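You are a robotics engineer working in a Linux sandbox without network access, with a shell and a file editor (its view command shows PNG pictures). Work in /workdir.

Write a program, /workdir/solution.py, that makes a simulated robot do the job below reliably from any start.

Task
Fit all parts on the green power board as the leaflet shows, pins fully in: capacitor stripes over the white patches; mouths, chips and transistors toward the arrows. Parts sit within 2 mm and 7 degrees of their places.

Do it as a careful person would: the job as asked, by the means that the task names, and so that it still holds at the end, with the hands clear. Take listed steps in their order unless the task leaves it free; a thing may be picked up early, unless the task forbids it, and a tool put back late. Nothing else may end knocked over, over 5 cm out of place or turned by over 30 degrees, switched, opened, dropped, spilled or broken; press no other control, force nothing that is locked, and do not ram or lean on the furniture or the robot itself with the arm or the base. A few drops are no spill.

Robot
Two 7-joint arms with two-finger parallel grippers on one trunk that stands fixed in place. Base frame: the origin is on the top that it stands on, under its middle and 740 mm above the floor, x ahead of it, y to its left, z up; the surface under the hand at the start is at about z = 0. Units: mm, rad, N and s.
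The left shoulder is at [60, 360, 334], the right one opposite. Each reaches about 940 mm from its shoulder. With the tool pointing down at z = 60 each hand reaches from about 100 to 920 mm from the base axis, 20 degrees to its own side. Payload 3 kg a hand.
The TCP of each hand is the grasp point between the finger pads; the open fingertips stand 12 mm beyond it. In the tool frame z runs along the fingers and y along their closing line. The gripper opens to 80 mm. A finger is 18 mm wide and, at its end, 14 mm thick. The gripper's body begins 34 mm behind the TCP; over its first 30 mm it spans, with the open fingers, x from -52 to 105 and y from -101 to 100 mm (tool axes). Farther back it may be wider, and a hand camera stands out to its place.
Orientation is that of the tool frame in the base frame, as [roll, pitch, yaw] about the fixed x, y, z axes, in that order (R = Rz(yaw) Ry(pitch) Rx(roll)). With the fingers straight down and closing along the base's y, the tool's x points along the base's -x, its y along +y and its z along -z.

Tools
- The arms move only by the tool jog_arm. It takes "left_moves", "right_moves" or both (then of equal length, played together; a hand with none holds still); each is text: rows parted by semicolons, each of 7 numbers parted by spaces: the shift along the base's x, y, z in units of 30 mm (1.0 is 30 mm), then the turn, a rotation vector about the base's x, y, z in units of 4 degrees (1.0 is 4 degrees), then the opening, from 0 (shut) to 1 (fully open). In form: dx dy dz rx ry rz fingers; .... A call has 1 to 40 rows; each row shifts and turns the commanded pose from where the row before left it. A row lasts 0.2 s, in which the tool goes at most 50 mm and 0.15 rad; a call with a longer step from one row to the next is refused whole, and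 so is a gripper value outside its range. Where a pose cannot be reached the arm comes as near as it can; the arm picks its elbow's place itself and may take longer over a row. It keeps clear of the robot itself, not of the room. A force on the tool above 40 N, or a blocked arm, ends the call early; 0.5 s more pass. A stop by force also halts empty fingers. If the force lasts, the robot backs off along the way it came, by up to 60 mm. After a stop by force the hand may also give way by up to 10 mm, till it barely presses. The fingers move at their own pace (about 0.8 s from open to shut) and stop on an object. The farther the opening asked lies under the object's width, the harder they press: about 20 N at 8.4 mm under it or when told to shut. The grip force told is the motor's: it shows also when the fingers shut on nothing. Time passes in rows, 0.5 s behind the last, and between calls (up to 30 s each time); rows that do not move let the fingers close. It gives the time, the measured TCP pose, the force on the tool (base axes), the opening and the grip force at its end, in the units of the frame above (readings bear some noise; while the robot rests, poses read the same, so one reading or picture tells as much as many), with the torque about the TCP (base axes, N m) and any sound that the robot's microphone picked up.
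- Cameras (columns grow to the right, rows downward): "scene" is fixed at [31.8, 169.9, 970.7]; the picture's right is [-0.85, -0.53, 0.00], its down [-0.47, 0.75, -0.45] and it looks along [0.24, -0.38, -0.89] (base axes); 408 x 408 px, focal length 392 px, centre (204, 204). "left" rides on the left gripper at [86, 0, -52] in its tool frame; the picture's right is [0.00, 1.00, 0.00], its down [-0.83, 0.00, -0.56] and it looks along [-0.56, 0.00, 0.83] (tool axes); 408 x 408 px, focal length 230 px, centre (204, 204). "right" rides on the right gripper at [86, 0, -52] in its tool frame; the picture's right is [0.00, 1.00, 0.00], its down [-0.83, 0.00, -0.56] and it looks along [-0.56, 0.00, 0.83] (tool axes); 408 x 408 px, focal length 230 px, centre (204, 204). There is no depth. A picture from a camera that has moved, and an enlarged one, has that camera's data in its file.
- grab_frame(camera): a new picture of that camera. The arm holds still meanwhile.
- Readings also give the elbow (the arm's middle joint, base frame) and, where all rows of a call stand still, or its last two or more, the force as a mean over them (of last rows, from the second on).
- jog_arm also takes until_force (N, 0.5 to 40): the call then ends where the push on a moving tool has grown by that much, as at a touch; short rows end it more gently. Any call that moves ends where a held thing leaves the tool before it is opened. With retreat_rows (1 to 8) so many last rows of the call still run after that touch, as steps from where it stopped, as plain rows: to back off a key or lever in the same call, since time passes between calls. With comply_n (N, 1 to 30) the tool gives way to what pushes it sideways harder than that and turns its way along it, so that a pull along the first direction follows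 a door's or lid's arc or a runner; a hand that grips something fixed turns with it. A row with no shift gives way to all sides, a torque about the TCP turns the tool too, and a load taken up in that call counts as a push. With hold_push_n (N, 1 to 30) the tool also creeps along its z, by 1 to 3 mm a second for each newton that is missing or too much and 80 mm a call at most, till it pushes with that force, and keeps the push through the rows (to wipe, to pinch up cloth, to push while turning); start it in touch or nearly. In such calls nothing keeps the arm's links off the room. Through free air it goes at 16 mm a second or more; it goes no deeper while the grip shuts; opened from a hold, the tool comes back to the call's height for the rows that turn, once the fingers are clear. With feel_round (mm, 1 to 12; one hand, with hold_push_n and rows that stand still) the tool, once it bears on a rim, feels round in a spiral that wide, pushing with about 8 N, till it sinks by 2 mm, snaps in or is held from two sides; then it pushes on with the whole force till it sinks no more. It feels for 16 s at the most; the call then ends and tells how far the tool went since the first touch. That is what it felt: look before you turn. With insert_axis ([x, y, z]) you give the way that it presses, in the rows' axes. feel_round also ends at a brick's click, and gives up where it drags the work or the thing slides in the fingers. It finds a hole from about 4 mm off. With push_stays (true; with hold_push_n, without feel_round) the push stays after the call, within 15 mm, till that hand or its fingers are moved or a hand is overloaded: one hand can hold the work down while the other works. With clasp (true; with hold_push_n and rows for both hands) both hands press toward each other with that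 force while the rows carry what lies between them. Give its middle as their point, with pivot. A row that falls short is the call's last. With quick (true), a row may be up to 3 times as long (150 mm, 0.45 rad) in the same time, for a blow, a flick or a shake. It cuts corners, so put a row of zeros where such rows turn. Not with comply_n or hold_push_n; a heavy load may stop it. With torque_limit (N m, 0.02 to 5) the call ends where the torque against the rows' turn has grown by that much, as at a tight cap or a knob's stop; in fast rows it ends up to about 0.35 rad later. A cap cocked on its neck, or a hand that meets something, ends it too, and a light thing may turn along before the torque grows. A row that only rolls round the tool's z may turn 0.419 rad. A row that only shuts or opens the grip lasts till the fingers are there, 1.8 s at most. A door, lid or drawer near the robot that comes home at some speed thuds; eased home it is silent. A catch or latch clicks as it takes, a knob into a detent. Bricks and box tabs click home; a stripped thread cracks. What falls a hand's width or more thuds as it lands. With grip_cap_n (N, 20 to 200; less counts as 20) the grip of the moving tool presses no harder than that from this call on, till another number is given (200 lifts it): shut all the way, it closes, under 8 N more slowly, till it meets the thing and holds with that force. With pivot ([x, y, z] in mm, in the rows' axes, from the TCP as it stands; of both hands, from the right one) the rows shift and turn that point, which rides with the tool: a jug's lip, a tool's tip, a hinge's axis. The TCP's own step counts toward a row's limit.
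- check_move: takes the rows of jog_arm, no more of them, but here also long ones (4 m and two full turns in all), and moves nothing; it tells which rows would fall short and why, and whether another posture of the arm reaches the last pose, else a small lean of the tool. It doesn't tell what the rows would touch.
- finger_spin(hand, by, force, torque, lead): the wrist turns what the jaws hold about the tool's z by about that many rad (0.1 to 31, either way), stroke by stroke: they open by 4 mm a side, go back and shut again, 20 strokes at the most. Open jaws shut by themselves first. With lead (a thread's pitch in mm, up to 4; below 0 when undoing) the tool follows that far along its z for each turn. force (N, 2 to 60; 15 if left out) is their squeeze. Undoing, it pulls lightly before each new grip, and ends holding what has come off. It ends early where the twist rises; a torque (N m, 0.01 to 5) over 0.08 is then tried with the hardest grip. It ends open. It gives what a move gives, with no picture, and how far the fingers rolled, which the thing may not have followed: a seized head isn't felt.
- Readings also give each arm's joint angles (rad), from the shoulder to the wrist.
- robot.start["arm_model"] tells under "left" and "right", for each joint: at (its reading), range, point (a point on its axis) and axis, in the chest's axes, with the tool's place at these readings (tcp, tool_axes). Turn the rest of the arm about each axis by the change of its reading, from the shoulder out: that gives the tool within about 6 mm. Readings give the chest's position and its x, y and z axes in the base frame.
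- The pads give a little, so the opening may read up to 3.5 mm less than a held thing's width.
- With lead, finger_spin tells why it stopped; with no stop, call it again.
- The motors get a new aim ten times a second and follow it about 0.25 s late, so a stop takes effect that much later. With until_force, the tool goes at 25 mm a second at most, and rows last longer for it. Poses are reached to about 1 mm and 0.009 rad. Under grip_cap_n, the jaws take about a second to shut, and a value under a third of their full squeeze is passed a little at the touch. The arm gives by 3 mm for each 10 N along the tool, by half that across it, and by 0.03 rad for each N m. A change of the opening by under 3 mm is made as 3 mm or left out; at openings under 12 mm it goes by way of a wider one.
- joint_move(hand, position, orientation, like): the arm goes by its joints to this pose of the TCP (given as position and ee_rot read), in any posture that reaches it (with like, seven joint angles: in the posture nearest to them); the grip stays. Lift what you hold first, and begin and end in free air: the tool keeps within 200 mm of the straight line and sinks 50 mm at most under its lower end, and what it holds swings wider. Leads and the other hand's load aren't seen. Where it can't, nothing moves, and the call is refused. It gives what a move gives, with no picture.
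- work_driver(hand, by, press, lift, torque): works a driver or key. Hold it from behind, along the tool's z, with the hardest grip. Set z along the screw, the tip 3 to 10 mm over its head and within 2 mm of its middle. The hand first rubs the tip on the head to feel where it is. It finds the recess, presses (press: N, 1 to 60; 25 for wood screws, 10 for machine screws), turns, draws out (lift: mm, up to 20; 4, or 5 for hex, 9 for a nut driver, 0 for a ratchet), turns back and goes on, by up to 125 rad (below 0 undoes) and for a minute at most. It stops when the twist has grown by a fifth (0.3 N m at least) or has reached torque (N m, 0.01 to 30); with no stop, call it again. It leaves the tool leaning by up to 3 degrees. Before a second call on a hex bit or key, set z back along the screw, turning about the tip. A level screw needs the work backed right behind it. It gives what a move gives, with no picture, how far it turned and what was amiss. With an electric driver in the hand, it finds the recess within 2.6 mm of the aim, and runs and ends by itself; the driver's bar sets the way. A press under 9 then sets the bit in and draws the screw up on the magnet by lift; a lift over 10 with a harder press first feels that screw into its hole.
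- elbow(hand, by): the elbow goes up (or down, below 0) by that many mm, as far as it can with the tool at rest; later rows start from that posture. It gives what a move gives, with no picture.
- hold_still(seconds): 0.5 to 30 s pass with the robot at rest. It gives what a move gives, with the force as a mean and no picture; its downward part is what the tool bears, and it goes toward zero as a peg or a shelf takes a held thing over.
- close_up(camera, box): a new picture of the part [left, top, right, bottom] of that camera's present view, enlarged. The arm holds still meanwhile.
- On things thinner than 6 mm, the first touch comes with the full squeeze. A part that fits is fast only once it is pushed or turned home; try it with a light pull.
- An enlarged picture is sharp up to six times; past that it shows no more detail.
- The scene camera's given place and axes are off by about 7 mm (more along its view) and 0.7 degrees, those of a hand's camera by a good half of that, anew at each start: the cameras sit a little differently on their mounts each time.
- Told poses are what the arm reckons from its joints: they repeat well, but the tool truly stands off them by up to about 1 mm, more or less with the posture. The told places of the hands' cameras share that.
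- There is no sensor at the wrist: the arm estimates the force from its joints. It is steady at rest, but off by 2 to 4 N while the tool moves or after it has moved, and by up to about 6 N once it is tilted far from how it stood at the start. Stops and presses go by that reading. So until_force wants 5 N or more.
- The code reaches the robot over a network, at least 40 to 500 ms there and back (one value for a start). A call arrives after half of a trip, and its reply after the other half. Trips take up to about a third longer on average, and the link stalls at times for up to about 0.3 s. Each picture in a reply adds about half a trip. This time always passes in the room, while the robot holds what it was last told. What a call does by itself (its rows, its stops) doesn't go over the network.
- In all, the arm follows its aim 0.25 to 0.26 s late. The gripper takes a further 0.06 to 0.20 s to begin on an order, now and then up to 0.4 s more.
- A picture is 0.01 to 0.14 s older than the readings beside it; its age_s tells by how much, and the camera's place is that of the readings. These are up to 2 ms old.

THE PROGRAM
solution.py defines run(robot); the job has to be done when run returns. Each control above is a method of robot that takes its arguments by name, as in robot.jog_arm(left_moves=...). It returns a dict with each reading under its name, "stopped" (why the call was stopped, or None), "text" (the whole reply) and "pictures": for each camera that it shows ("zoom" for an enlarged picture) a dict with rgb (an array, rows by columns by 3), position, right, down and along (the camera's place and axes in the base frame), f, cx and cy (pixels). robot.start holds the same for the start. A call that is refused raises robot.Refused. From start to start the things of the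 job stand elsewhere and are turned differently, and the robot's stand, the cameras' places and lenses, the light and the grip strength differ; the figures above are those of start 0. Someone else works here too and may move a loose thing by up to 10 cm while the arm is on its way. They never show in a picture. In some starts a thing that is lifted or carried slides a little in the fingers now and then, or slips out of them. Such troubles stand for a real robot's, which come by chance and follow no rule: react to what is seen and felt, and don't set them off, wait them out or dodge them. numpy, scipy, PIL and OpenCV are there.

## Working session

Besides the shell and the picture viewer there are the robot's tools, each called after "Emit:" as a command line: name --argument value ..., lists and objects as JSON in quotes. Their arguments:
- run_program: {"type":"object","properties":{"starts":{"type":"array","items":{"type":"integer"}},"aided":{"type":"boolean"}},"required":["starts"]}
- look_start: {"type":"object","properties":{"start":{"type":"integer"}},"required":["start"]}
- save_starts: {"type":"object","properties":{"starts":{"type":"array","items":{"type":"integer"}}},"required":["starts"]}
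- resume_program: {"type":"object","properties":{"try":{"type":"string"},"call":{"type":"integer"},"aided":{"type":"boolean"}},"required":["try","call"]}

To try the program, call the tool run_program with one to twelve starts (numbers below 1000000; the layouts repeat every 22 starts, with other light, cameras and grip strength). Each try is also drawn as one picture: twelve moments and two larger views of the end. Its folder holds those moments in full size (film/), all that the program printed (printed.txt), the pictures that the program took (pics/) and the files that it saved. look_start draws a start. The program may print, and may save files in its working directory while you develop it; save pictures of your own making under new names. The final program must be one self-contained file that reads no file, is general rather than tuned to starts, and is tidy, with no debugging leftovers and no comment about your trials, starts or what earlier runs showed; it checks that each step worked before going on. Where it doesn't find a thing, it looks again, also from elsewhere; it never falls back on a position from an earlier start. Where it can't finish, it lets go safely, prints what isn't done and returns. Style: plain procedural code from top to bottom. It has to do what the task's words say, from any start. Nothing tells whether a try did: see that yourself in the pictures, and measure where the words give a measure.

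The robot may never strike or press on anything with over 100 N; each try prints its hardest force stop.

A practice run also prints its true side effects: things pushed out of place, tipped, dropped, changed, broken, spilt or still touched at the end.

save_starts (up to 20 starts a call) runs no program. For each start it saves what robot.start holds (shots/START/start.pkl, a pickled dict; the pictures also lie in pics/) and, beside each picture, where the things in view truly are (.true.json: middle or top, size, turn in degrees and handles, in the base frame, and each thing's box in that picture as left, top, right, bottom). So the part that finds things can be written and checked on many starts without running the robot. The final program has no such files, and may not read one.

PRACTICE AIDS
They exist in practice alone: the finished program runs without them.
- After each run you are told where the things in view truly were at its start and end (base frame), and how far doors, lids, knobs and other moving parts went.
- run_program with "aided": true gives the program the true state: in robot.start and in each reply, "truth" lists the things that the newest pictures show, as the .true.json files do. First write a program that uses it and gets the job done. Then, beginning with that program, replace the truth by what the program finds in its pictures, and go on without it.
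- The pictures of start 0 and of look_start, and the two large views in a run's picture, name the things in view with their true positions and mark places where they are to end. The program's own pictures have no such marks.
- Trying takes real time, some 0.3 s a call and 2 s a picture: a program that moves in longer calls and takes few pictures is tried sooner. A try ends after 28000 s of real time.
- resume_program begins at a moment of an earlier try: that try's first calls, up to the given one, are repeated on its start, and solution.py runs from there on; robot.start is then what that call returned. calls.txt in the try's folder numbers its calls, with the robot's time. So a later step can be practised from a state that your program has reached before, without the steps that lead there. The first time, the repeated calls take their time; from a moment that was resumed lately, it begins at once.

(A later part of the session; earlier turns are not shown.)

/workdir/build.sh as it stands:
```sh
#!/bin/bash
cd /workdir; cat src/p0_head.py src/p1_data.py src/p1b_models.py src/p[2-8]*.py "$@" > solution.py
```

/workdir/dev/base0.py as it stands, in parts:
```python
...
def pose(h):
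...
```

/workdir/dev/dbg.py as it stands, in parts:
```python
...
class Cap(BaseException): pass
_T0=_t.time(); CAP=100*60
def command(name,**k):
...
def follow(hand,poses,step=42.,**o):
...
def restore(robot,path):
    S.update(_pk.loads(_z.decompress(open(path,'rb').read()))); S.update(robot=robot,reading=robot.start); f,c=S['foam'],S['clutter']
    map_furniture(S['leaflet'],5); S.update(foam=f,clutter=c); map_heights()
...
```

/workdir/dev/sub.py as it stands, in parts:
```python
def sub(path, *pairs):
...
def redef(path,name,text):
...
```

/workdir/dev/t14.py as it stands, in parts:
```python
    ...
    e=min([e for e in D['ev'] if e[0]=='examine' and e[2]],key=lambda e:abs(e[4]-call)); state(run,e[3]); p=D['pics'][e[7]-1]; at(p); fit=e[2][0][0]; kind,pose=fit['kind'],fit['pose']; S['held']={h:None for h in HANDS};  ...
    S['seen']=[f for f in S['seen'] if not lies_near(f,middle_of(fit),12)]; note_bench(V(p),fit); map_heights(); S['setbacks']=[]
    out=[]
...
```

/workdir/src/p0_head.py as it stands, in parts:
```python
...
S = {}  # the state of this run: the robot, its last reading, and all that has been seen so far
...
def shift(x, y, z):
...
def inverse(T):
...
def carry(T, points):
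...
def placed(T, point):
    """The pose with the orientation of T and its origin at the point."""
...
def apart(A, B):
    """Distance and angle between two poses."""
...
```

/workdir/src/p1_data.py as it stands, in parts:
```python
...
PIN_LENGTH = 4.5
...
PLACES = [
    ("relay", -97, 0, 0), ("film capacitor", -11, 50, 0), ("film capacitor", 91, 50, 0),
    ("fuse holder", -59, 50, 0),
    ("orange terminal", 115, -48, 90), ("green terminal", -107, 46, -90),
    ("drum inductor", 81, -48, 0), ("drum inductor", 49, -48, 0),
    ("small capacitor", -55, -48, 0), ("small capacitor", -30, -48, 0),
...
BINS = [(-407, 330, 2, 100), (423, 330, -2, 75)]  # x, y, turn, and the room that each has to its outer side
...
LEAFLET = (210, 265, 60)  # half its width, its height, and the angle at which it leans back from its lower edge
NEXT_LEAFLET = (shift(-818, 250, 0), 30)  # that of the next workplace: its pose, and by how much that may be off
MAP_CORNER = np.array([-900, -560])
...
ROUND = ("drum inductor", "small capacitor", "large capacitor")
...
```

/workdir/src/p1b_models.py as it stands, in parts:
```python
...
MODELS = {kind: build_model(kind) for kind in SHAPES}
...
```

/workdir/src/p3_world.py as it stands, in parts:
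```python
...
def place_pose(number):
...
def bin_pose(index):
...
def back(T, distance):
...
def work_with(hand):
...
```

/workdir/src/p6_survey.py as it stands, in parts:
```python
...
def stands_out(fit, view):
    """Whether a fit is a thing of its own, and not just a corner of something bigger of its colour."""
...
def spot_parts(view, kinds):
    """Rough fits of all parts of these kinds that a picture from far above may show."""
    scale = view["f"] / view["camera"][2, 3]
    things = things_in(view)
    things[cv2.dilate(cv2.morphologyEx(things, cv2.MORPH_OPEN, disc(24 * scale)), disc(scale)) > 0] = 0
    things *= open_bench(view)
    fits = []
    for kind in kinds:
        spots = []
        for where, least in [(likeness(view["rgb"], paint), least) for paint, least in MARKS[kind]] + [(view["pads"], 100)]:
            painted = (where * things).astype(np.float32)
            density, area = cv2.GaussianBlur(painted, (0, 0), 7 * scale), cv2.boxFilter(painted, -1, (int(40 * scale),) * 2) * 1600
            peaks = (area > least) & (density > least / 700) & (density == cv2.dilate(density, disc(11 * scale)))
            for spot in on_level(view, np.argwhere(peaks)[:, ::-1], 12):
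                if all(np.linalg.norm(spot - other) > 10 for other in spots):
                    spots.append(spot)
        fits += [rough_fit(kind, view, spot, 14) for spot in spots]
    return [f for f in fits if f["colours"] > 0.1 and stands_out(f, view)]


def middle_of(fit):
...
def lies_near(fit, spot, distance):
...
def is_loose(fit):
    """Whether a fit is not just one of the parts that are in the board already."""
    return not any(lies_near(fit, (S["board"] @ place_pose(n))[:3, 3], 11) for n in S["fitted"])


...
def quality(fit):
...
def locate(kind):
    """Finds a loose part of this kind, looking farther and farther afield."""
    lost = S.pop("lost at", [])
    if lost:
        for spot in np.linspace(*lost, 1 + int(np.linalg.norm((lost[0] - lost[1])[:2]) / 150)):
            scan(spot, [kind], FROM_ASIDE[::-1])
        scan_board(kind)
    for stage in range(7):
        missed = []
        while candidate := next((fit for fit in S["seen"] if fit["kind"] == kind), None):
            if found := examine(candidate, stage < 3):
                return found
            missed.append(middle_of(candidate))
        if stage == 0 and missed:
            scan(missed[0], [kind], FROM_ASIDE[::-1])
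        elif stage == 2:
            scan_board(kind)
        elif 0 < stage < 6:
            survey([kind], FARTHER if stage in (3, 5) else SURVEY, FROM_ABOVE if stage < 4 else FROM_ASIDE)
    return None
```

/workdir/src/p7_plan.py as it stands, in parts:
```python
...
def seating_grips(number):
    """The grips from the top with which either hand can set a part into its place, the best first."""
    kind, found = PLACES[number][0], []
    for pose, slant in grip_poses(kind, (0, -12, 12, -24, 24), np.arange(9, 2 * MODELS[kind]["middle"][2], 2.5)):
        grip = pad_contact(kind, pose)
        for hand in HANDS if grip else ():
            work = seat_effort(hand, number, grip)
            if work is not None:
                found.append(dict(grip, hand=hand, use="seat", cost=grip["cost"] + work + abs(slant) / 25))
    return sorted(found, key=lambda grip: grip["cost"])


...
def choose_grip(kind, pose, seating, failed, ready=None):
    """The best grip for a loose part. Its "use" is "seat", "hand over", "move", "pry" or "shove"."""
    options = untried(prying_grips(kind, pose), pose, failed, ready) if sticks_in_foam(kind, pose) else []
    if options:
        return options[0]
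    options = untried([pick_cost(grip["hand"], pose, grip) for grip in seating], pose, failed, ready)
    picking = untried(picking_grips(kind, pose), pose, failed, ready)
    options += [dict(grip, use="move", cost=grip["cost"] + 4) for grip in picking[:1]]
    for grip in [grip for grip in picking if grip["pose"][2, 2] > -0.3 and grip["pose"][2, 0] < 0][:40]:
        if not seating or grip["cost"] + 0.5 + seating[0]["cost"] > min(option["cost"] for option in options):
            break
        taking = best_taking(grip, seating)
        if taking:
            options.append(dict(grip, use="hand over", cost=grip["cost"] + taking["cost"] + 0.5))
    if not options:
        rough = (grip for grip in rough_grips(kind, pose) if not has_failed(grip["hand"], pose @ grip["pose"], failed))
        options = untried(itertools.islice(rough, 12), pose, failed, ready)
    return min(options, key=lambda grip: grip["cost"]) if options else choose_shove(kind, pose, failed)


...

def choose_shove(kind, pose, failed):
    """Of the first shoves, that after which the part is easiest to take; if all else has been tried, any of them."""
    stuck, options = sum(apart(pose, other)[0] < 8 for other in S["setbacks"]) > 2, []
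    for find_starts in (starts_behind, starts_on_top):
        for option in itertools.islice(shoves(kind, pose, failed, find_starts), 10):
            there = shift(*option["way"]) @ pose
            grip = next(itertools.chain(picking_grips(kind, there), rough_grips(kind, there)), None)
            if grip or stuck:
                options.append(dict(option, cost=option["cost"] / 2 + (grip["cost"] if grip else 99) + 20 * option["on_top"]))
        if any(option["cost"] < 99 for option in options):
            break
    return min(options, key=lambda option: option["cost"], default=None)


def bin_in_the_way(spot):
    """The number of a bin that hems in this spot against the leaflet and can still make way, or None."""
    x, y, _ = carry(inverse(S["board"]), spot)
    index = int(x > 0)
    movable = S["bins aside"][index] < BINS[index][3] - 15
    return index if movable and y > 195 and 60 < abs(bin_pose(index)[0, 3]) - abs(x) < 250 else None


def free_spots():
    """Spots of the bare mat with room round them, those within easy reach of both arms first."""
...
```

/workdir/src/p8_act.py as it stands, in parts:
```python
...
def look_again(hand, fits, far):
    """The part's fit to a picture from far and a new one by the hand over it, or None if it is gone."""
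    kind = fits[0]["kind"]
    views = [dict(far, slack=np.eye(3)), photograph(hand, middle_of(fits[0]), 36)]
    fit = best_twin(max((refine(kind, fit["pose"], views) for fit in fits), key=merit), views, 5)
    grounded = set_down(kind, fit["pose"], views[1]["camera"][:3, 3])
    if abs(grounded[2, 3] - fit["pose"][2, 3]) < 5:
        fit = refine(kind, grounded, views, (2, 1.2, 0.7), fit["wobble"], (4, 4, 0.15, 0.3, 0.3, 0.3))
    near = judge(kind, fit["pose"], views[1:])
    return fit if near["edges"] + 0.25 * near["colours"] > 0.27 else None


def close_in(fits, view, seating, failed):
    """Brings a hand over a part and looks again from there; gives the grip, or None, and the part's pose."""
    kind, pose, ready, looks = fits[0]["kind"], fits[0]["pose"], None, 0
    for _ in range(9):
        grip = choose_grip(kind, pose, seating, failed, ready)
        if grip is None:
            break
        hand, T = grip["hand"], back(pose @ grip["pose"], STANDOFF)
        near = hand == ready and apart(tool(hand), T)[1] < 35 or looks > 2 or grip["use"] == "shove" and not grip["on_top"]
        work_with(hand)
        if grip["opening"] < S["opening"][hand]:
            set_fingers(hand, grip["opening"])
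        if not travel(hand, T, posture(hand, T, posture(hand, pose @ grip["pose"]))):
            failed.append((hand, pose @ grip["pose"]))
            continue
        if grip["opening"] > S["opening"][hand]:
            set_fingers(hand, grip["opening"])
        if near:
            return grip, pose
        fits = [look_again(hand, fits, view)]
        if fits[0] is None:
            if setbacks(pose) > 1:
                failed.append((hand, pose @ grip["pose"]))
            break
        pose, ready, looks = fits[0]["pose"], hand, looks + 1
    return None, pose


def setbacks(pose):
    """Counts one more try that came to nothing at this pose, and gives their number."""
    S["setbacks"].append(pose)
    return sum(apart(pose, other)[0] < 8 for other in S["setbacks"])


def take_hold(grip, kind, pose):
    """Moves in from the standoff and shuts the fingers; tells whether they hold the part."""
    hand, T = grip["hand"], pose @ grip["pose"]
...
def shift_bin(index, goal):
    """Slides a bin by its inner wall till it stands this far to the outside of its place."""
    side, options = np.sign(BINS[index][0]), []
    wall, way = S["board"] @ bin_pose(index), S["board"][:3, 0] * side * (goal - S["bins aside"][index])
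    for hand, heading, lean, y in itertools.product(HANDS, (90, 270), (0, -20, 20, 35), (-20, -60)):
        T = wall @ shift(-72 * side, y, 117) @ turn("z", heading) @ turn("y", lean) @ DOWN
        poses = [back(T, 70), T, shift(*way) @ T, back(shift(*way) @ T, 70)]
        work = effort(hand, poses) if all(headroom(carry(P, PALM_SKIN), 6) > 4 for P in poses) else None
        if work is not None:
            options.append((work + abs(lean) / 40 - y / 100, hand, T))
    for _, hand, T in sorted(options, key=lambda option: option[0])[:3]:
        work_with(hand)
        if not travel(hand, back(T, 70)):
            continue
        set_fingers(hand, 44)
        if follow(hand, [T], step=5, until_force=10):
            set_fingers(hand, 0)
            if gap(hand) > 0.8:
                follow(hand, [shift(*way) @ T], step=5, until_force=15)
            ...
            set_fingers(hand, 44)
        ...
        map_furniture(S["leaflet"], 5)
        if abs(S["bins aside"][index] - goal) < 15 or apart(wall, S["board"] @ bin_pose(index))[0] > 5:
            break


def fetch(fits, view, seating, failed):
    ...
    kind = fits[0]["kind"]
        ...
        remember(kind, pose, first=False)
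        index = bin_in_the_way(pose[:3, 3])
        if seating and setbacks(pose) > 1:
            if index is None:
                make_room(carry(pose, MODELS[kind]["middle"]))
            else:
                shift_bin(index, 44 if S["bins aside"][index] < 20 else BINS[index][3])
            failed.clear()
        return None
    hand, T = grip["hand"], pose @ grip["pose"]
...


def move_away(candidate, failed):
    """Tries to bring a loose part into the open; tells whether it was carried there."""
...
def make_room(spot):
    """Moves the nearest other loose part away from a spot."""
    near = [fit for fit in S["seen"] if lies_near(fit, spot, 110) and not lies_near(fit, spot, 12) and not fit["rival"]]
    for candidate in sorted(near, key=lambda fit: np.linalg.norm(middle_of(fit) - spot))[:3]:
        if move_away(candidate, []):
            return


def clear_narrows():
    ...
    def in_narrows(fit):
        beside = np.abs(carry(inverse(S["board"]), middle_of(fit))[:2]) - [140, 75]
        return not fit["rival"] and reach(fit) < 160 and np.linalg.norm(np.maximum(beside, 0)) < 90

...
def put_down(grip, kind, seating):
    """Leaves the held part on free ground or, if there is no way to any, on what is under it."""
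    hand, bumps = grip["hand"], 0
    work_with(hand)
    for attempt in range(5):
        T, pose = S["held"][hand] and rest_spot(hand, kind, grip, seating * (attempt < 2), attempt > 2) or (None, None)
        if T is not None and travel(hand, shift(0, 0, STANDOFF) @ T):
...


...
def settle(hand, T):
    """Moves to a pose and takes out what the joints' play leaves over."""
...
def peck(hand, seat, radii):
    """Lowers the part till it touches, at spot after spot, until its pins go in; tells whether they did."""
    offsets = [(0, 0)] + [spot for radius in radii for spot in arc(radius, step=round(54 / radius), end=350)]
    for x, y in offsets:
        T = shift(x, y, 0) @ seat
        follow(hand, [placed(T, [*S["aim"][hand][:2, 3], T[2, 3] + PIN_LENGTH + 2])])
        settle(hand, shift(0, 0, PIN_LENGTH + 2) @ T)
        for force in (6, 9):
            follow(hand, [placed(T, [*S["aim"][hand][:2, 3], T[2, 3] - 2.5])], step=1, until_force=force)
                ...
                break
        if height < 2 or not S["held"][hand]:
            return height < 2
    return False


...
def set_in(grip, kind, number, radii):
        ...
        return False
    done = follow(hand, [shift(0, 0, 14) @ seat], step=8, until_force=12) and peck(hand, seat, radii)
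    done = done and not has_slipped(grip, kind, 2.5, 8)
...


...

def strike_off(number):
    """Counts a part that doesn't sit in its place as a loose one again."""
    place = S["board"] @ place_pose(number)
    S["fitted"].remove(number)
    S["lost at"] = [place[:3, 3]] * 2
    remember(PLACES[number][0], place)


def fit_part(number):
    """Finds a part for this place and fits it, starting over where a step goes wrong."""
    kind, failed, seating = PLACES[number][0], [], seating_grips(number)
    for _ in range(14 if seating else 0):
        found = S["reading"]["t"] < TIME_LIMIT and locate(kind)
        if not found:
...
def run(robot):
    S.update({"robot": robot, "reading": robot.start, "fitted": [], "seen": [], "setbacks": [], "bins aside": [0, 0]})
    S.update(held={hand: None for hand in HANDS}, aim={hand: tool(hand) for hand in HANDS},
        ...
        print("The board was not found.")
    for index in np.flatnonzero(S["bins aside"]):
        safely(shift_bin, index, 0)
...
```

```bash
cd /workdir && cp -r src src033 && cat > /tmp/e.py <<'E'
exec(open('/workdir/dev/sub.py').read())
sub('src/p6_survey.py',
('''        while candidate := next((fit for fit in S["seen"] if fit["kind"] == kind), None):
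''','''        while candidate := next((f for f in S["seen"] if f["kind"] == kind and (stage > 1 or quality(f) > 0.8)), None):
'''),
('''    """Whether a fit is not just one of the parts that are in the board already."""
    return not any(lies_near(fit, (S["board"] @ place_pose(n))[:3, 3], 11) for n in S["fitted"])''',
'''    """Whether a fit is neither a part that is in the board already nor a thing of the next workplace."""
    fitted = any(lies_near(fit, (S["board"] @ place_pose(n))[:3, 3], 11) for n in S["fitted"])
    return not fitted and carry(inverse(S["board"]), middle_of(fit))[0] > NEXT_WORKPLACE'''),
('''    return [f for f in fits if f["colours"] > 0.1 and stands_out(f, view)]''','''    return [f for f in fits if f["colours"] > 0.1 and is_loose(f) and stands_out(f, view)]'''))
sub('src/p1_data.py',('NEXT_LEAFLET =','NEXT_WORKPLACE = -680  # what lies beyond this x is someone else\'s\nNEXT_LEAFLET ='),('# that of the next workplace: its pose','# the leaflet there: its pose'))
sub('src/p7_plan.py',
('''                found.append(dict(grip, hand=hand, use="seat", cost=grip["cost"] + work + abs(slant) / 25))''',
'''                deep = (kind in ROUND) * max(2 * MODELS[kind]["middle"][2] - 13 - grip["pose"][2, 3], 0)
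                found.append(dict(grip, hand=hand, use="seat", cost=grip["cost"] + work + abs(slant) / 25 + deep / 12))'''),
('''    options += [dict(grip, use="move", cost=grip["cost"] + 4) for grip in picking[:1]]''',
'''    afterwards = 3.5 + S["put down"] + (seating[0]["cost"] if seating else 0)
    options += [dict(grip, use="move", cost=grip["cost"] + afterwards) for grip in picking[:1]]'''),
('''    stuck, options = sum(apart(pose, other)[0] < 8 for other in S["setbacks"]) > 2, []
''','''    stuck, options = setbacks(pose) > 2, []
'''),
('''def choose_shove(''','''def setbacks(pose):
    """How many tries have come to nothing with a part at this pose."""
    return sum(apart(pose, other)[0] < 8 for other in S["setbacks"])


def choose_shove('''))
redef('src/p7_plan.py','bin_in_the_way','''
def bin_in_the_way(spot):
    """A bin that hems in this spot and can still make way: its number, and how far to the outside it should stand."""
    x, y, _ = carry(inverse(S["board"]), spot)
    index = int(x > 0)
    inward, aside = abs(bin_pose(index)[0, 3]) - abs(x), S["bins aside"][index]
    goal = (44 if aside < 20 else BINS[index][3]) if inward > -20 else (-44 if aside > -20 else -90)
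    return (index, goal) if y > 175 and -130 < inward < 250 and abs(goal - aside) > 15 else None
''')
redef('src/p8_act.py','setbacks','')
sub('src/p8_act.py',
('''    if abs(grounded[2, 3] - fit["pose"][2, 3]) < 5:''','''    if -5 < grounded[2, 3] - fit["pose"][2, 3] < 7:'''),
('''        fits = [look_again(hand, fits, view)]
        if fits[0] is None:
            if setbacks(pose) > 1:
                failed.append((hand, pose @ grip["pose"]))
            break
        pose, ready''','''        again = look_again(hand, fits, view)
        if again is None and not (setbacks(pose) and fits[0]["pins"] > 0.5):  # found here twice, it is only hidden
            failed += [(hand, pose @ grip["pose"])] * bool(setbacks(pose))
            break
        fits = [again or fits[0]]
        pose, ready'''),
('''    """Slides a bin by its inner wall till it stands this far to the outside of its place."""
    side, options = np.sign(BINS[index][0]), []''','''    """Slides a bin by its inner wall till it stands this far to the outside of its place; tells whether it moved."""
    side, options = np.sign(BINS[index][0]), []'''),
('''        if abs(S["bins aside"][index] - goal) < 15 or apart(wall, S["board"] @ bin_pose(index))[0] > 5:
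            break
''','''        if apart(wall, S["board"] @ bin_pose(index))[0] > 5:
            return True
    return False
'''),
('''        index = bin_in_the_way(pose[:3, 3])
        if seating and setbacks(pose) > 1:
            if index is None:
                make_room(carry(pose, MODELS[kind]["middle"]))
            else:
                shift_bin(index, 44 if S["bins aside"][index] < 20 else BINS[index][3])
            failed.clear()
        return None''','''        S["setbacks"].append(pose)
        if seating and setbacks(pose) > 1:
            hindrance = bin_in_the_way(pose[:3, 3])
            if hindrance and shift_bin(*hindrance) or make_room(carry(pose, MODELS[kind]["middle"])):
                failed.clear()
        return None'''),
('''    """Moves the nearest other loose part away from a spot."""''','''    """Moves the nearest other loose part away from a spot; tells whether it did."""'''),
('''    for candidate in sorted(near, key=lambda fit: np.linalg.norm(middle_of(fit) - spot))[:3]:
        if move_away(candidate, []):
            return
''','''    return any(move_away(fit, []) for fit in sorted(near, key=lambda fit: np.linalg.norm(middle_of(fit) - spot))[:3])
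'''),
('''np.linalg.norm(np.maximum(beside, 0)) < 90''','''np.linalg.norm(np.maximum(beside, 0)) < 110'''),
('''    hand, bumps = grip["hand"], 0
    work_with(hand)
''','''    hand, bumps = grip["hand"], 0
    S["put down"] += 1
    work_with(hand)
'''),
('''    for x, y in offsets:
        T = shift(x, y, 0) @ seat
        follow(hand, [placed(T, [*S["aim"][hand][:2, 3], T[2, 3] + PIN_LENGTH + 2])])
        settle(hand, shift(0, 0, PIN_LENGTH + 2) @ T)
''','''    heights = [0]
    for x, y in offsets:
        T, clear = shift(x, y, 0) @ seat, max(PIN_LENGTH, heights[-1]) + 2
        follow(hand, [placed(T, [*S["aim"][hand][:2, 3], T[2, 3] + clear])])
        settle(hand, shift(0, 0, clear) @ T)
'''),
('''        if height < 2 or not S["held"][hand]:
            return height < 2
''','''        heights.append(height)
        if height < 2 or min(heights[-2:]) > PIN_LENGTH + 1.5 or not S["held"][hand]:  # so high, it has slid in the fingers
            return height < 2
'''),
('''    done = follow(hand, [shift(0, 0, 14) @ seat], step=8, until_force=12) and peck(hand, seat, radii)''',
'''    done = follow(hand, [shift(0, 0, PIN_LENGTH + 2) @ seat], step=8, until_force=12) and peck(hand, seat, radii)'''),
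('''    kind, failed, seating = PLACES[number][0], [], seating_grips(number)
''','''    kind, failed, seating = PLACES[number][0], [], seating_grips(number)
    S["put down"] = 0
'''),
('''            strike_off(number)
    return False
''','''            strike_off(number)
        elif grip and grip["use"] != "move" and S["put down"] > 1:
            seating = demoted(seating, grip)
    return False
'''),
('''def fit_part(number):''','''def demoted(seating, grip):
    """The seating grips in a new order, in which those at the level of one that came to nothing stand farther back."""
    costs = [other["cost"] + 0.4 * (abs(other["pose"][2, 3] - grip["pose"][2, 3]) < 4) for other in seating]
    return sorted((dict(other, cost=cost) for other, cost in zip(seating, costs)), key=lambda other: other["cost"])


def fit_part(number):'''),
('''"setbacks": [], "bins aside": [0, 0]})''','''"setbacks": [], "bins aside": [0, 0], "put down": 0})'''),
)
sub('src/p8_act.py',('''        elif grip and grip["use"] != "move" and S["put down"] > 1:''','''        elif grip and grip["use"] == "seat":'''),
('''    for index in np.flatnonzero(S["bins aside"]):''','''    for index in np.flatnonzero(np.abs(S["bins aside"]) > 10):'''))
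E
python3 /tmp/e.py && sed -i "s/S.update(_pk.loads(_z.decompress(open(path,'rb').read())));/S.update(_pk.loads(_z.decompress(open(path,'rb').read()))); S.setdefault('put down',0);/" dev/dbg.py && cat dev/fake.py | head -40 && python3 dev/l.py 033_start87:15:0:40 | cut -c1-3000; grep -m6 REFUSED runs/033_start87/log.txt; grep -m4 "would meet" runs/033_start87/log.txt | cut -c1-220
```

```text
exec(open('/workdir/dev/load.py').read())
TRACE=[]
def setq(h,q):
    T=forward(h,q)[0]; S['reading'].update({h+'_position':T[:3,3],h+'_ee_rot':Rotation.from_matrix(T[:3,:3]).as_euler('xyz'),h+'_joint angles':np.array(q)}); S['aim'][h]=T
def follow(hand,poses,step=42.,**o):
    for T in poses:
        for P in line(S['aim'][hand],T):
            q=posture(hand,P,joints(hand))
            if q is None or np.abs(q-joints(hand)).max()>1: TRACE.append(('fail',hand)); return False
            setq(hand,q)
    TRACE.append(('line',hand,joints(hand))); return True
def swing(hand,end): TRACE.append(('swing',hand,joints(hand),end)); setq(hand,end); return True
def load(run,pic,held=None):
    D=dump(run); p=D['pics'][pic]; state(run,p['call']); at(p); S['held']={h:None for h in HANDS}; S['opening']=dict(p['gaps']); TRACE.clear()
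    if held: S['held'][held]='x'
    return D,p
def bf(p): return carry(inverse(S['board']),p).round()
## 033_start87:15:0:40 106
1110 ===== 15 large capacitor | 1110 travel left (-158 126 164) F | 1116 EX <-32 126 12 t98 s258 c0.74 e0.44 p0.82> p221 cpu10 | 1116 G {r moveR w36+10 c7.7 z15 sl143 cl-14} | 1119 LA <-33 126 13 t87 s523 c0.84 e0.43 p0.78> p222 | 1119 G {r moveR w31+10 c7.5 z5 sl127 cl-0} | 1121 follow r F M0.38 off [-4.5 0.2 0.4] F [-1.0, -1.7, 1.6] row 2 (row 2: the arm would meet the robot's body; short by | 1122 follow r F M0.38 off [ -0.1 0. -57.5] F [-0.6, -1.3, 0.8] row 1 (row 1: the arm would meet the other arm; short by  | 1123 REFUSED joint_move right [ 7. 139. 110.] it found no way there; nothing moved | 1125 follow r F M0.25 off [ 0.2 0.2 24.7] F [-0.9, -0.8, 1.5] row 2 (row 2: the arm would meet the robot's body; short b | 1125 travel right (7 139 50) F | 1125 G {l moveR w35+10 c15.0 z24 sl119 cl1} | 1133 follow l F M0.32 off [ 48.3 -47.4 50.8] F [2.9, -0.1, 3.2] row 6 (row 6: the arm would meet the robot's body; short | 1133 travel left (-16 144 60) F | 1133 G {r shove w0+0 c12.6 z-18 sl127 cl0} cpu18 | 1139 REFUSED joint_move right [ 32. 116. 148.] it found no way there; nothing moved | 1144 shove (-15 126 12) (-33 137 12) | 1151 EX <-44 137 12 t90 s300 c0.91 e0.54 p0.96> p223 | 1151 G {r moveR w26+10 c8.2 z21 sl139 cl-12} | 1152 REFUSED joint_move left [-92. 223. 666.] it found no way there; nothing moved | 1159 follow r F M0.56 off [ 15.5 -15.9 16.6] F [-0.2, 0, 3.0] row 2 (row 2: the arm would meet the robot's body; short b | 1159 travel right (-15 149 56) F | 1159 G {l shove w0+80 c25.1 z-35 sl90 cl168} cpu64 | 1162 travel left (12 125 79) F | 1162 G None cpu56 | 1165 EX <155 -266 20 t89 s251 c0.83 e0.41 p0.76> p224 cpu14 | 1165 G {r shove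 w0+80 c5.2 z35 sl89 cl94} cpu17 | 1174 shove (142 -253 19) (187 -298 19) | 1180 EX <162 -313 12 t91 s323 c0.95 e0.60 p0.90> p225 | 1180 G {r shove w0+80 c29.2 z36 sl129 cl-1} cpu9 | 1185 LA <162 -313 12 t91 s643 c0.96 e0.62 p0.90> p226 | 1185 G {r shove w0+80 c29.1 z-44 sl81 cl-146} | 1189 LA <162 -312 13 t96 s579 c0.85 e0.52 p0.87> p227 | 1189 G {r shove w0+80 c28.1 z34 sl126 cl-4} cpu9 | 1192 LA <162 -313 12 t90 s635 c0.95 e0.63 p0.91> p228 | 1192 G {r shove w0+80 c29.1 z-43 sl81 cl-144} | 1198 shove (162 -295 12) (162 -275 12) | 1203 EX <161 -312 12 t90 s308 c0.93 e0.52 p0.94> p229 | 1203 G {l shove w0+80 c28.8 z-43 sl80 cl-151} cpu9 | 1208 LA <162 -311 12 t91 s590 c0.88 e0.57 p0.69> p230
1123 1831   REFUSED joint_move right [  7. 139. 110.] it found no way there; nothing moved
1139 1882   REFUSED joint_move right [ 32. 116. 148.] it found no way there; nothing moved
1152 1919    REFUSED joint_move left [-92. 223. 666.] it found no way there; nothing moved
1260 2361     REFUSED joint_move left [ 92. 306. 590.] it found no way there; nothing moved
1279 2447   REFUSED joint_move left [-40. 314. 628.] it found no way there; nothing moved
1284 2459   REFUSED joint_move left [ 40. 102. 116.] it found no way there; nothing moved
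1121 1828   follow r False M0.38  off [-4.5  0.2  0.4] F [-1.0, -1.7, 1.6]  row 2 (row 2: the arm would meet the robot's body; short by 2
1122 1829   follow r False M0.38  off [ -0.1   0.  -57.5] F [-0.6, -1.3, 0.8]  row 1 (row 1: the arm would meet the other arm; short by 28
1125 1835   follow r False M0.25  off [ 0.2  0.2 24.7] F [-0.9, -0.8, 1.5]  row 2 (row 2: the arm would meet the robot's body; short by 25
1133 1853   follow l False M0.32  off [ 48.3 -47.4  50.8] F [2.9, -0.1, 3.2] row 6 (row 6: the arm would meet the robot's body; short by 28
```

```bash
cd /workdir && cat build.sh; cat dev/load.py | head -20; ./build.sh && python3 -m pyflakes solution.py 2>&1 | head; sed -i "s/S\['setbacks'\]=\[\]/S['setbacks']=[]; S['put down']=0/" dev/t14.py; echo "    print(bin_in_the_way(pose[:3,3]), bf(pose[:3,3]), [(g['hand'],round(g['cost'],1),round(g['pose'][2,3])) for n in (15,8,6) for g in seating_grips(n)[:2]])" >> dev/t14.py; OMP_NUM_THREADS=1 python3 dev/t14.py 033_start71:1215; ./build.sh dev/dbg.py dev/full.py
```

```text
#!/bin/bash
cd /workdir; cat src/p0_head.py src/p1_data.py src/p1b_models.py src/p[2-8]*.py "$@" > solution.py
import glob as _g,time
exec(open('/workdir/dev/o.py').read())
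for _f in sorted(_g.glob('/workdir/src/p*.py')): exec(compile(open(_f).read(),_f,'exec'))
SILK=np.ones(3); S['bins aside']=[0,0]
NAMES={'blue relay':'relay','yellow film capacitor':'film capacitor','large transformer':'transformer','red control card':'control card'}
def V(p): return mark_bench(dict(p,gap=p["gaps"][p["hand"]],rgb=p["rgb"].astype(np.float32),blinds=p.get("blinds",[(S["board"],CARRIER)])))
def world(D):
    S.update(D['S']); S['fitted']=[]; S['seen']=[]; map_furniture(); [note_bench(V(p)) for p in D['pics'] if p['tag']=='survey']; map_heights()
def overlay(fit,view,size=300,rad=32,draw=True,gam=.75):
    m=MODELS[fit['kind']]; view=shifted(view,fit['wobble']); c=carry(fit['pose'],m['middle']); px=project(view,c); s=size/2/(view['f']*rad/np.linalg.norm(c-view['camera'][:3,3]))
    A=np.array([[s,0,size/2-s*px[0]],[0,s,size/2-s*px[1]]]); im=cv2.warpAffine(view['rgb'],A,(size,size),flags=cv2.INTER_CUBIC); im=(255*(np.clip(im,0,255)/255)**gam).astype(np.uint8)
    if draw:
      for me,col in ((measure_edges,(0,255,255)),(measure_pins,(255,0,255))):
        r=me(m,fit['pose'],view,.6)
        for p,e,o in zip(project(view,r[:,:3])@A[:,:2].T+A[:,2],r[:,7],r[:,6]):
            cv2.circle(im,(int(p[0]*16),int(p[1]*16)),12,col if e>.25 and abs(o)<.4 else (255,60,0),-1,cv2.LINE_AA,4)
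      cv2.putText(im,'%.0f c%.2f e%.2f p%.2f'%(fit['score'],fit['colours'],fit['edges'],fit['pins']),(2,12),0,.42,(255,255,255))
    return im
def desc(f):
    T=f['pose']; return '%-16s %s tilt %.0f sc %.0f c%.2f e%.2f p%.2f'%(f['kind'],carry(T,MODELS[f['kind']]['middle']-[0,0,2.2]).round(1),angle(T[:3,2],[0,0,1]),f['score'],f['colours'],f['edges'],f['pins'])
python3.13: No module named pyflakes
033_start71:1215 drum inductor [ 528. -168.   11.] None (3s)
(0, 44) [-369.  208.   22.] [('right', np.float64(1.2), 34), ('right', np.float64(1.2), 34), ('right', np.float64(1.7), 20), ('right', np.float64(1.9), 22), ('right', np.float64(1.3), 15), ('right', np.float64(1.3), 15)]
```

```bash
cd /workdir && sed -i 's/CAP=100\*60/CAP=48*60/' dev/dbg.py && ./build.sh dev/dbg.py dev/full.py && python3 -c "import ast;ast.parse(open('solution.py').read())" && nproc
```

```text
2
```

Emit:
run_program --starts '[88,98,100,102]'

```text
start 88: the program ran to its end; ended at 1959 s after 838 calls; force stops 0; side effects: pb coil0 is still touched; picture: runs/034_start88/film.png
truly, at the start (base frame, mm): fuse holder middle [494.0, -488.0, 6.0], turned 4.0 degrees; yellow film capacitor middle [496.0, -360.0, 6.0], turned 97.0 degrees; blue relay middle [503.0, 39.0, 7.0], turned -52.0 degrees; green terminal middle [164.0, 80.0, 7.0], turned 70.0 degrees; orange terminal middle [222.0, -332.0, 7.0], turned 40.0 degrees; drum inductor middle [540.0, -577.0, 9.0], turned 44.0 degrees; small capacitor middle [417.0, -277.0, 8.0], turned -106.0 degrees; large capacitor middle [520.0, -97.0, 12.0], turned 110.0 degrees; heat sink middle [464.0, -213.0, 7.0], turned 134.0 degrees; leaflet middle [647.0, -304.0, 133.0], turned -83.0 degrees; parts bin middle [650.0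, 70.0, 63.0], turned -88.0 degrees; pink parts carrier middle [355.0, -57.0, 4.0], turned -90.0 degrees; pink parts carrier middle [355.0, -623.0, 4.0], turned -90.0 degrees; charger board middle [419.0, 113.0, 9.0], turned -89.0 degrees; black cover middle [423.0, 189.0, 7.0], turned -90.0 degrees
truly, at the end (base frame, mm): yellow film capacitor middle [371.0, -428.0, 30.0], turned -90.0 degrees; blue relay middle [320.0, -240.0, 30.0], turned -90.0 degrees; orange terminal middle [273.0, -452.0, 30.0], turned 0.0 degrees; drum inductor middle [272.0, -386.0, 31.0], turned -88.0 degrees; small capacitor middle [414.0, 62.0, 8.0], turned -179.0 degrees; ring choke middle [222.0, -182.0, 17.0], turned -169.0 degrees; large transformer middle [189.0, -752.0, 18.0], turned -99.0 degrees; red control card middle [119.0, -459.0, 4.0], turned 122.0 degrees; large capacitor middle [520.0, -97.0, 12.0], turned 110.0 degrees; large capacitor middle [188.0, -670.0, 13.0], turned 22.0 degrees; heat sink middle [464.0, -213.0, 7.0], turned 134.0 degrees; heat sink middle [169.0, -333.0, 7.0], turned 2.0 degrees; pink parts carrier middle [355.0, -623.0, 4.0], turned -90.0 degrees; pink parts carrier middle [355.0, -57.0, 4.0], turned -90.0 degrees; leaflet middle [647.0, -304.0, 133.0], turned -83.0 degrees
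cap
missing [7, 8, 9, 10, 11, 12, 13, 14, 15, 16, 17, 18] cpu 455

start 98: the program ran to its end; ended at 1835 s after 993 calls; force stops 0; side effects: pb small3 is still touched; picture: runs/034_start98/film.png
truly, at the start (base frame, mm): fuse holder middle [412.0, -339.0, 9.0], turned 44.0 degrees; yellow film capacitor middle [156.0, -225.0, 6.0], turned -3.0 degrees; yellow film capacitor middle [436.0, -190.0, 6.0], turned -162.0 degrees; blue relay middle [381.0, -60.0, 16.0], turned -152.0 degrees; green terminal middle [122.0, -105.0, 7.0], turned 134.0 degrees; orange terminal middle [396.0, -502.0, 16.0], turned -85.0 degrees; drum inductor middle [295.0, -394.0, 12.0], turned -168.0 degrees; drum inductor middle [518.0, -502.0, 9.0], turned -42.0 degrees; small capacitor middle [453.0, -270.0, 8.0], turned 12.0 degrees; small capacitor middle [521.0, 47.0, 8.0], turned -162.0 degrees; small capacitor middle [509.0, -270.0, 8.0], turned -47.0 degrees; small capacitor middle [501.0, 14.0, 8.0], turned -87.0 degrees; ring choke middle [527.0, -135.0, 17.0], turned 163.0 degrees; large capacitor middle [176.0, -188.0, 13.0], turned 41.0 degrees; large capacitor middle [187.0, -235.0, 13.0], turned -37.0 degrees; heat sink middle [130.0, 74.0, 7.0], turned 65.0 degrees
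truly, at the end (base frame, mm): fuse holder middle [371.0, -178.0, 28.0], turned 90.0 degrees; yellow film capacitor middle [370.0, -328.0, 30.0], turned 90.0 degrees; yellow film capacitor middle [370.0, -226.0, 30.0], turned -90.0 degrees; blue relay middle [320.0, -139.0, 30.0], turned -90.0 degrees; green terminal middle [366.0, -130.0, 30.0], turned -180.0 degrees; orange terminal middle [272.0, -352.0, 30.0], turned 0.0 degrees; drum inductor middle [272.0, -286.0, 31.0], turned 92.0 degrees; drum inductor middle [272.0, -318.0, 31.0], turned 93.0 degrees; small capacitor middle [272.0, -182.0, 32.0], turned -90.0 degrees; small capacitor middle [273.0, -232.0, 32.0], turned -91.0 degrees; small capacitor middle [273.0, -207.0, 32.0], turned -90.0 degrees; small capacitor middle [439.0, -99.0, 52.0], turned -86.0 degrees; ring choke middle [527.0, -135.0, 17.0], turned 163.0 degrees; large capacitor middle [186.0, -179.0, 13.0], turned 40.0 degrees; large capacitor middle [187.0, -235.0, 13.0], turned -37.0 degrees; heat sink middle [130.0, 74.0, 7.0], turned 65.0 degrees
cap
missing [11, 12, 13, 14, 15, 16, 17, 18] cpu 430

start 100: the program ran to its end; ended at 1909 s after 910 calls; force stops 0; side effects: none; picture: runs/034_start100/film.png
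truly, at the start (base frame, mm): fuse holder middle [399.0, -208.0, 6.0], turned -172.0 degrees; yellow film capacitor middle [398.0, 128.0, 6.0], turned 3.0 degrees; yellow film capacitor middle [450.0, 17.0, 6.0], turned 100.0 degrees; blue relay middle [189.0, 125.0, 13.0], turned 30.0 degrees; green terminal middle [203.0, 265.0, 7.0], turned -149.0 degrees; orange terminal middle [223.0, -87.0, 7.0], turned -114.0 degrees; drum inductor middle [513.0, -292.0, 9.0], turned -164.0 degrees; small capacitor middle [457.0, -131.0, 8.0], turned -14.0 degrees; small capacitor middle [314.0, 122.0, 8.0], turned -177.0 degrees; small capacitor middle [498.0, 332.0, 8.0], turned -154.0 degrees; small capacitor middle [426.0, 91.0, 8.0], turned 27.0 degrees; ring choke middle [504.0, 52.0, 17.0], turned 34.0 degrees; large transformer middle [187.0, -205.0, 18.0], turned -96.0 degrees; red control card middle [215.0, 31.0, 4.0], turned -157.0 degrees; large capacitor middle [570.0, 262.0, 13.0], turned 55.0 degrees; large capacitor middle [507.0, -179.0, 13.0], turned 58.0 degrees
truly, at the end (base frame, mm): fuse holder middle [370.0, 22.0, 28.0], turned -90.0 degrees; yellow film capacitor middle [370.0, -26.0, 30.0], turned -91.0 degrees; yellow film capacitor middle [370.0, -128.0, 30.0], turned 90.0 degrees; blue relay middle [320.0, 60.0, 30.0], turned -90.0 degrees; green terminal middle [366.0, 70.0, 30.0], turned 179.0 degrees; orange terminal middle [272.0, -152.0, 30.0], turned 0.0 degrees; drum inductor middle [272.0, -86.0, 31.0], turned 89.0 degrees; drum inductor middle [272.0, -118.0, 31.0], turned 90.0 degrees; small capacitor middle [272.0, -32.0, 32.0], turned -90.0 degrees; small capacitor middle [272.0, 18.0, 32.0], turned -91.0 degrees; small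 capacitor middle [496.0, 279.0, 8.0], turned 179.0 degrees; small capacitor middle [272.0, -7.0, 32.0], turned -94.0 degrees; ring choke middle [504.0, 52.0, 17.0], turned 34.0 degrees; large transformer middle [187.0, -205.0, 18.0], turned -96.0 degrees; red control card middle [215.0, 31.0, 4.0], turned -157.0 degrees; large capacitor middle [570.0, 262.0, 13.0], turned 55.0 degrees
cap
missing [11, 12, 13, 14, 15, 16, 17, 18] cpu 375

start 102: the program ran to its end; ended at 1766 s after 978 calls; force stops 0; side effects: pb small0 is still touched; picture: runs/034_start102/film.png
truly, at the start (base frame, mm): fuse holder middle [242.0, -715.0, 6.0], turned -131.0 degrees; yellow film capacitor middle [120.0, -154.0, 6.0], turned 25.0 degrees; yellow film capacitor middle [515.0, -243.0, 6.0], turned 46.0 degrees; blue relay middle [165.0, -101.0, 13.0], turned -91.0 degrees; green terminal middle [457.0, -105.0, 7.0], turned 177.0 degrees; orange terminal middle [346.0, -407.0, 7.0], turned 89.0 degrees; drum inductor middle [318.0, -426.0, 17.0], turned 180.0 degrees; drum inductor middle [430.0, -386.0, 9.0], turned -40.0 degrees; small capacitor middle [430.0, -258.0, 8.0], turned -150.0 degrees; small capacitor middle [470.0, -59.0, 8.0], turned 178.0 degrees; small capacitor middle [151.0, -182.0, 8.0], turned 5.0 degrees; small capacitor middle [436.0, -164.0, 8.0], turned -128.0 degrees; ring choke middle [473.0, -180.0, 17.0], turned -144.0 degrees; large transformer middle [451.0, -636.0, 21.0], turned 30.0 degrees; large capacitor middle [73.0, -112.0, 13.0], turned -60.0 degrees; large capacitor middle [516.0, -584.0, 12.0], turned 83.0 degrees
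truly, at the end (base frame, mm): yellow film capacitor middle [370.0, -328.0, 30.0], turned -89.0 degrees; orange terminal middle [272.0, -352.0, 30.0], turned -1.0 degrees; drum inductor middle [272.0, -286.0, 31.0], turned -85.0 degrees; drum inductor middle [272.0, -318.0, 31.0], turned -84.0 degrees; small capacitor middle [274.0, -232.0, 39.0], turned -89.0 degrees; small capacitor middle [470.0, -59.0, 8.0], turned 178.0 degrees; small capacitor middle [273.0, -207.0, 32.0], turned -91.0 degrees; ring choke middle [537.0, -202.0, 17.0], turned 150.0 degrees; large transformer middle [449.0, -637.0, 21.0], turned 28.0 degrees; red control card middle [120.0, -460.0, 4.0], turned -167.0 degrees; large capacitor middle [73.0, -112.0, 13.0], turned -60.0 degrees; large capacitor middle [516.0, -584.0, 12.0], turned 83.0 degrees; heat sink middle [503.0, 16.0, 11.0], turned 31.0 degrees; heat sink middle [527.0, -463.0, 7.0], turned 127.0 degrees; pink parts carrier middle [356.0, -522.0, 4.0], turned -90.0 degrees; pink parts carrier middle [360.0, 64.0, 4.0], turned -90.0 degrees
cap
missing [10, 11, 12, 13, 14, 15, 16, 17, 18] cpu 335
```

```bash
cd /workdir; for s in 88 98 100 102; do echo "# $s"; grep -h -E "RESULT|END|EXC|clear_narrows" runs/034_start$s/log.txt | sed -E 's/^ *[0-9]+ +//; s/RESULT //; s/ +/ /g' | cut -c1-110 | tr '\n' '|'; echo; done; ls runs/034_start88 | grep -v cp | tr '\n' ' '; ls runs/034_start88/pics | wc -l; ls runs/034_start88/pics | head -8; sed -n 1,12p runs/034_start88/calls.txt | cut -c1-300
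```

```text
# 88
749 clear_narrows -> None p18-44 cpu279|947 0 True 198s examine5 put_down2|1050 1 True 103s |1158 2 True 108s |1319 3 True 161s examine2 put_down1|1406 4 True 87s |1496 5 True 90s |1644 6 True 148s examine2 put_down1|1958 END [7, 8, 9, 10, 11, 12, 13, 14, 15, 16, 17, 18] {'calibrate': 2, 'examine': 30, 'shove': 9, 'move_away'|
# 98
132 clear_narrows -> None p18-21 cpu17|249 0 True 117s examine2 pry1 put_down1|320 1 True 71s |450 2 True 130s examine3 shove1 put_down1|575 3 True 125s examine4 put_down1|682 4 True 107s examine2 pry1|751 5 True 68s |1158 6 True 407s examine14 shove2 put_down2 inspect3 LOST2 STOP2|1442 7 True 284s examine13 put_down1 survey1|1574 8 True 131s examine2 shove1|1696 9 True 122s examine2 put_down1|1802 10 True 107s examine2 put_down1|1834 END [11, 12, 13, 14, 15, 16, 17, 18] {'calibrate': 2, 'examine': 50, 'look_again': 28, 'take_hold': 36, '|
# 100
92 clear_narrows -> None |193 0 True 102s |284 1 True 91s |487 2 True 203s examine4 put_down3|570 3 True 82s |722 4 True 152s examine2 put_down1|848 5 True 126s examine2 put_down1|1026 6 True 177s examine3 shove1 put_down1|1281 7 True 255s examine4 put_down2 inspect2 LOST1 STOP1|1412 8 True 131s examine2 put_down1|1723 9 True 311s examine5 shove2|1813 10 True 90s |1909 END [11, 12, 13, 14, 15, 16, 17, 18] {'calibrate': 2, 'clear_narrows': 1, 'seating_grips': 12, 'examine':|
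# 102
77 clear_narrows -> None |242 0 True 165s examine2 inspect2 LOST1 STOP1 travel1|310 1 True 67s |398 2 True 88s |475 3 True 77s |716 4 True 241s examine6 shove2 put_down1 inspect2|942 5 True 227s examine3 put_down1 inspect3 LOST1 STOP1|1039 6 True 97s examine2 travel1|1296 7 True 257s examine4 pry1 put_down2 inspect2|1424 8 True 128s examine2 LOST1 STOP1 travel1|1648 9 True 223s examine4 put_down1 inspect2 LOST1 STOP1 travel1|1766 END [10, 11, 12, 13, 14, 15, 16, 17, 18] {'calibrate': 2, 'clear_narrows': 1, 'seating_grips': 11, 'exami|
calls.txt ev.pkl film film.png log.txt pics pics.pkl printed.txt solution.py 336
000_left.json
000_left.png
000_right.json
000_right.png
000_scene.json
000_scene.png
006_zoom.json
006_zoom.png
1 2.4 s joint_move
2 4.8 s joint_move
3 6.8 s joint_move
4 9.4 s joint_move
5 9.8 s close_up
6 10.3 s close_up
7 14.6 s joint_move
8 14.9 s close_up
9 17.3 s joint_move
10 17.6 s close_up
11 21.4 s joint_move
12 21.7 s close_up
```

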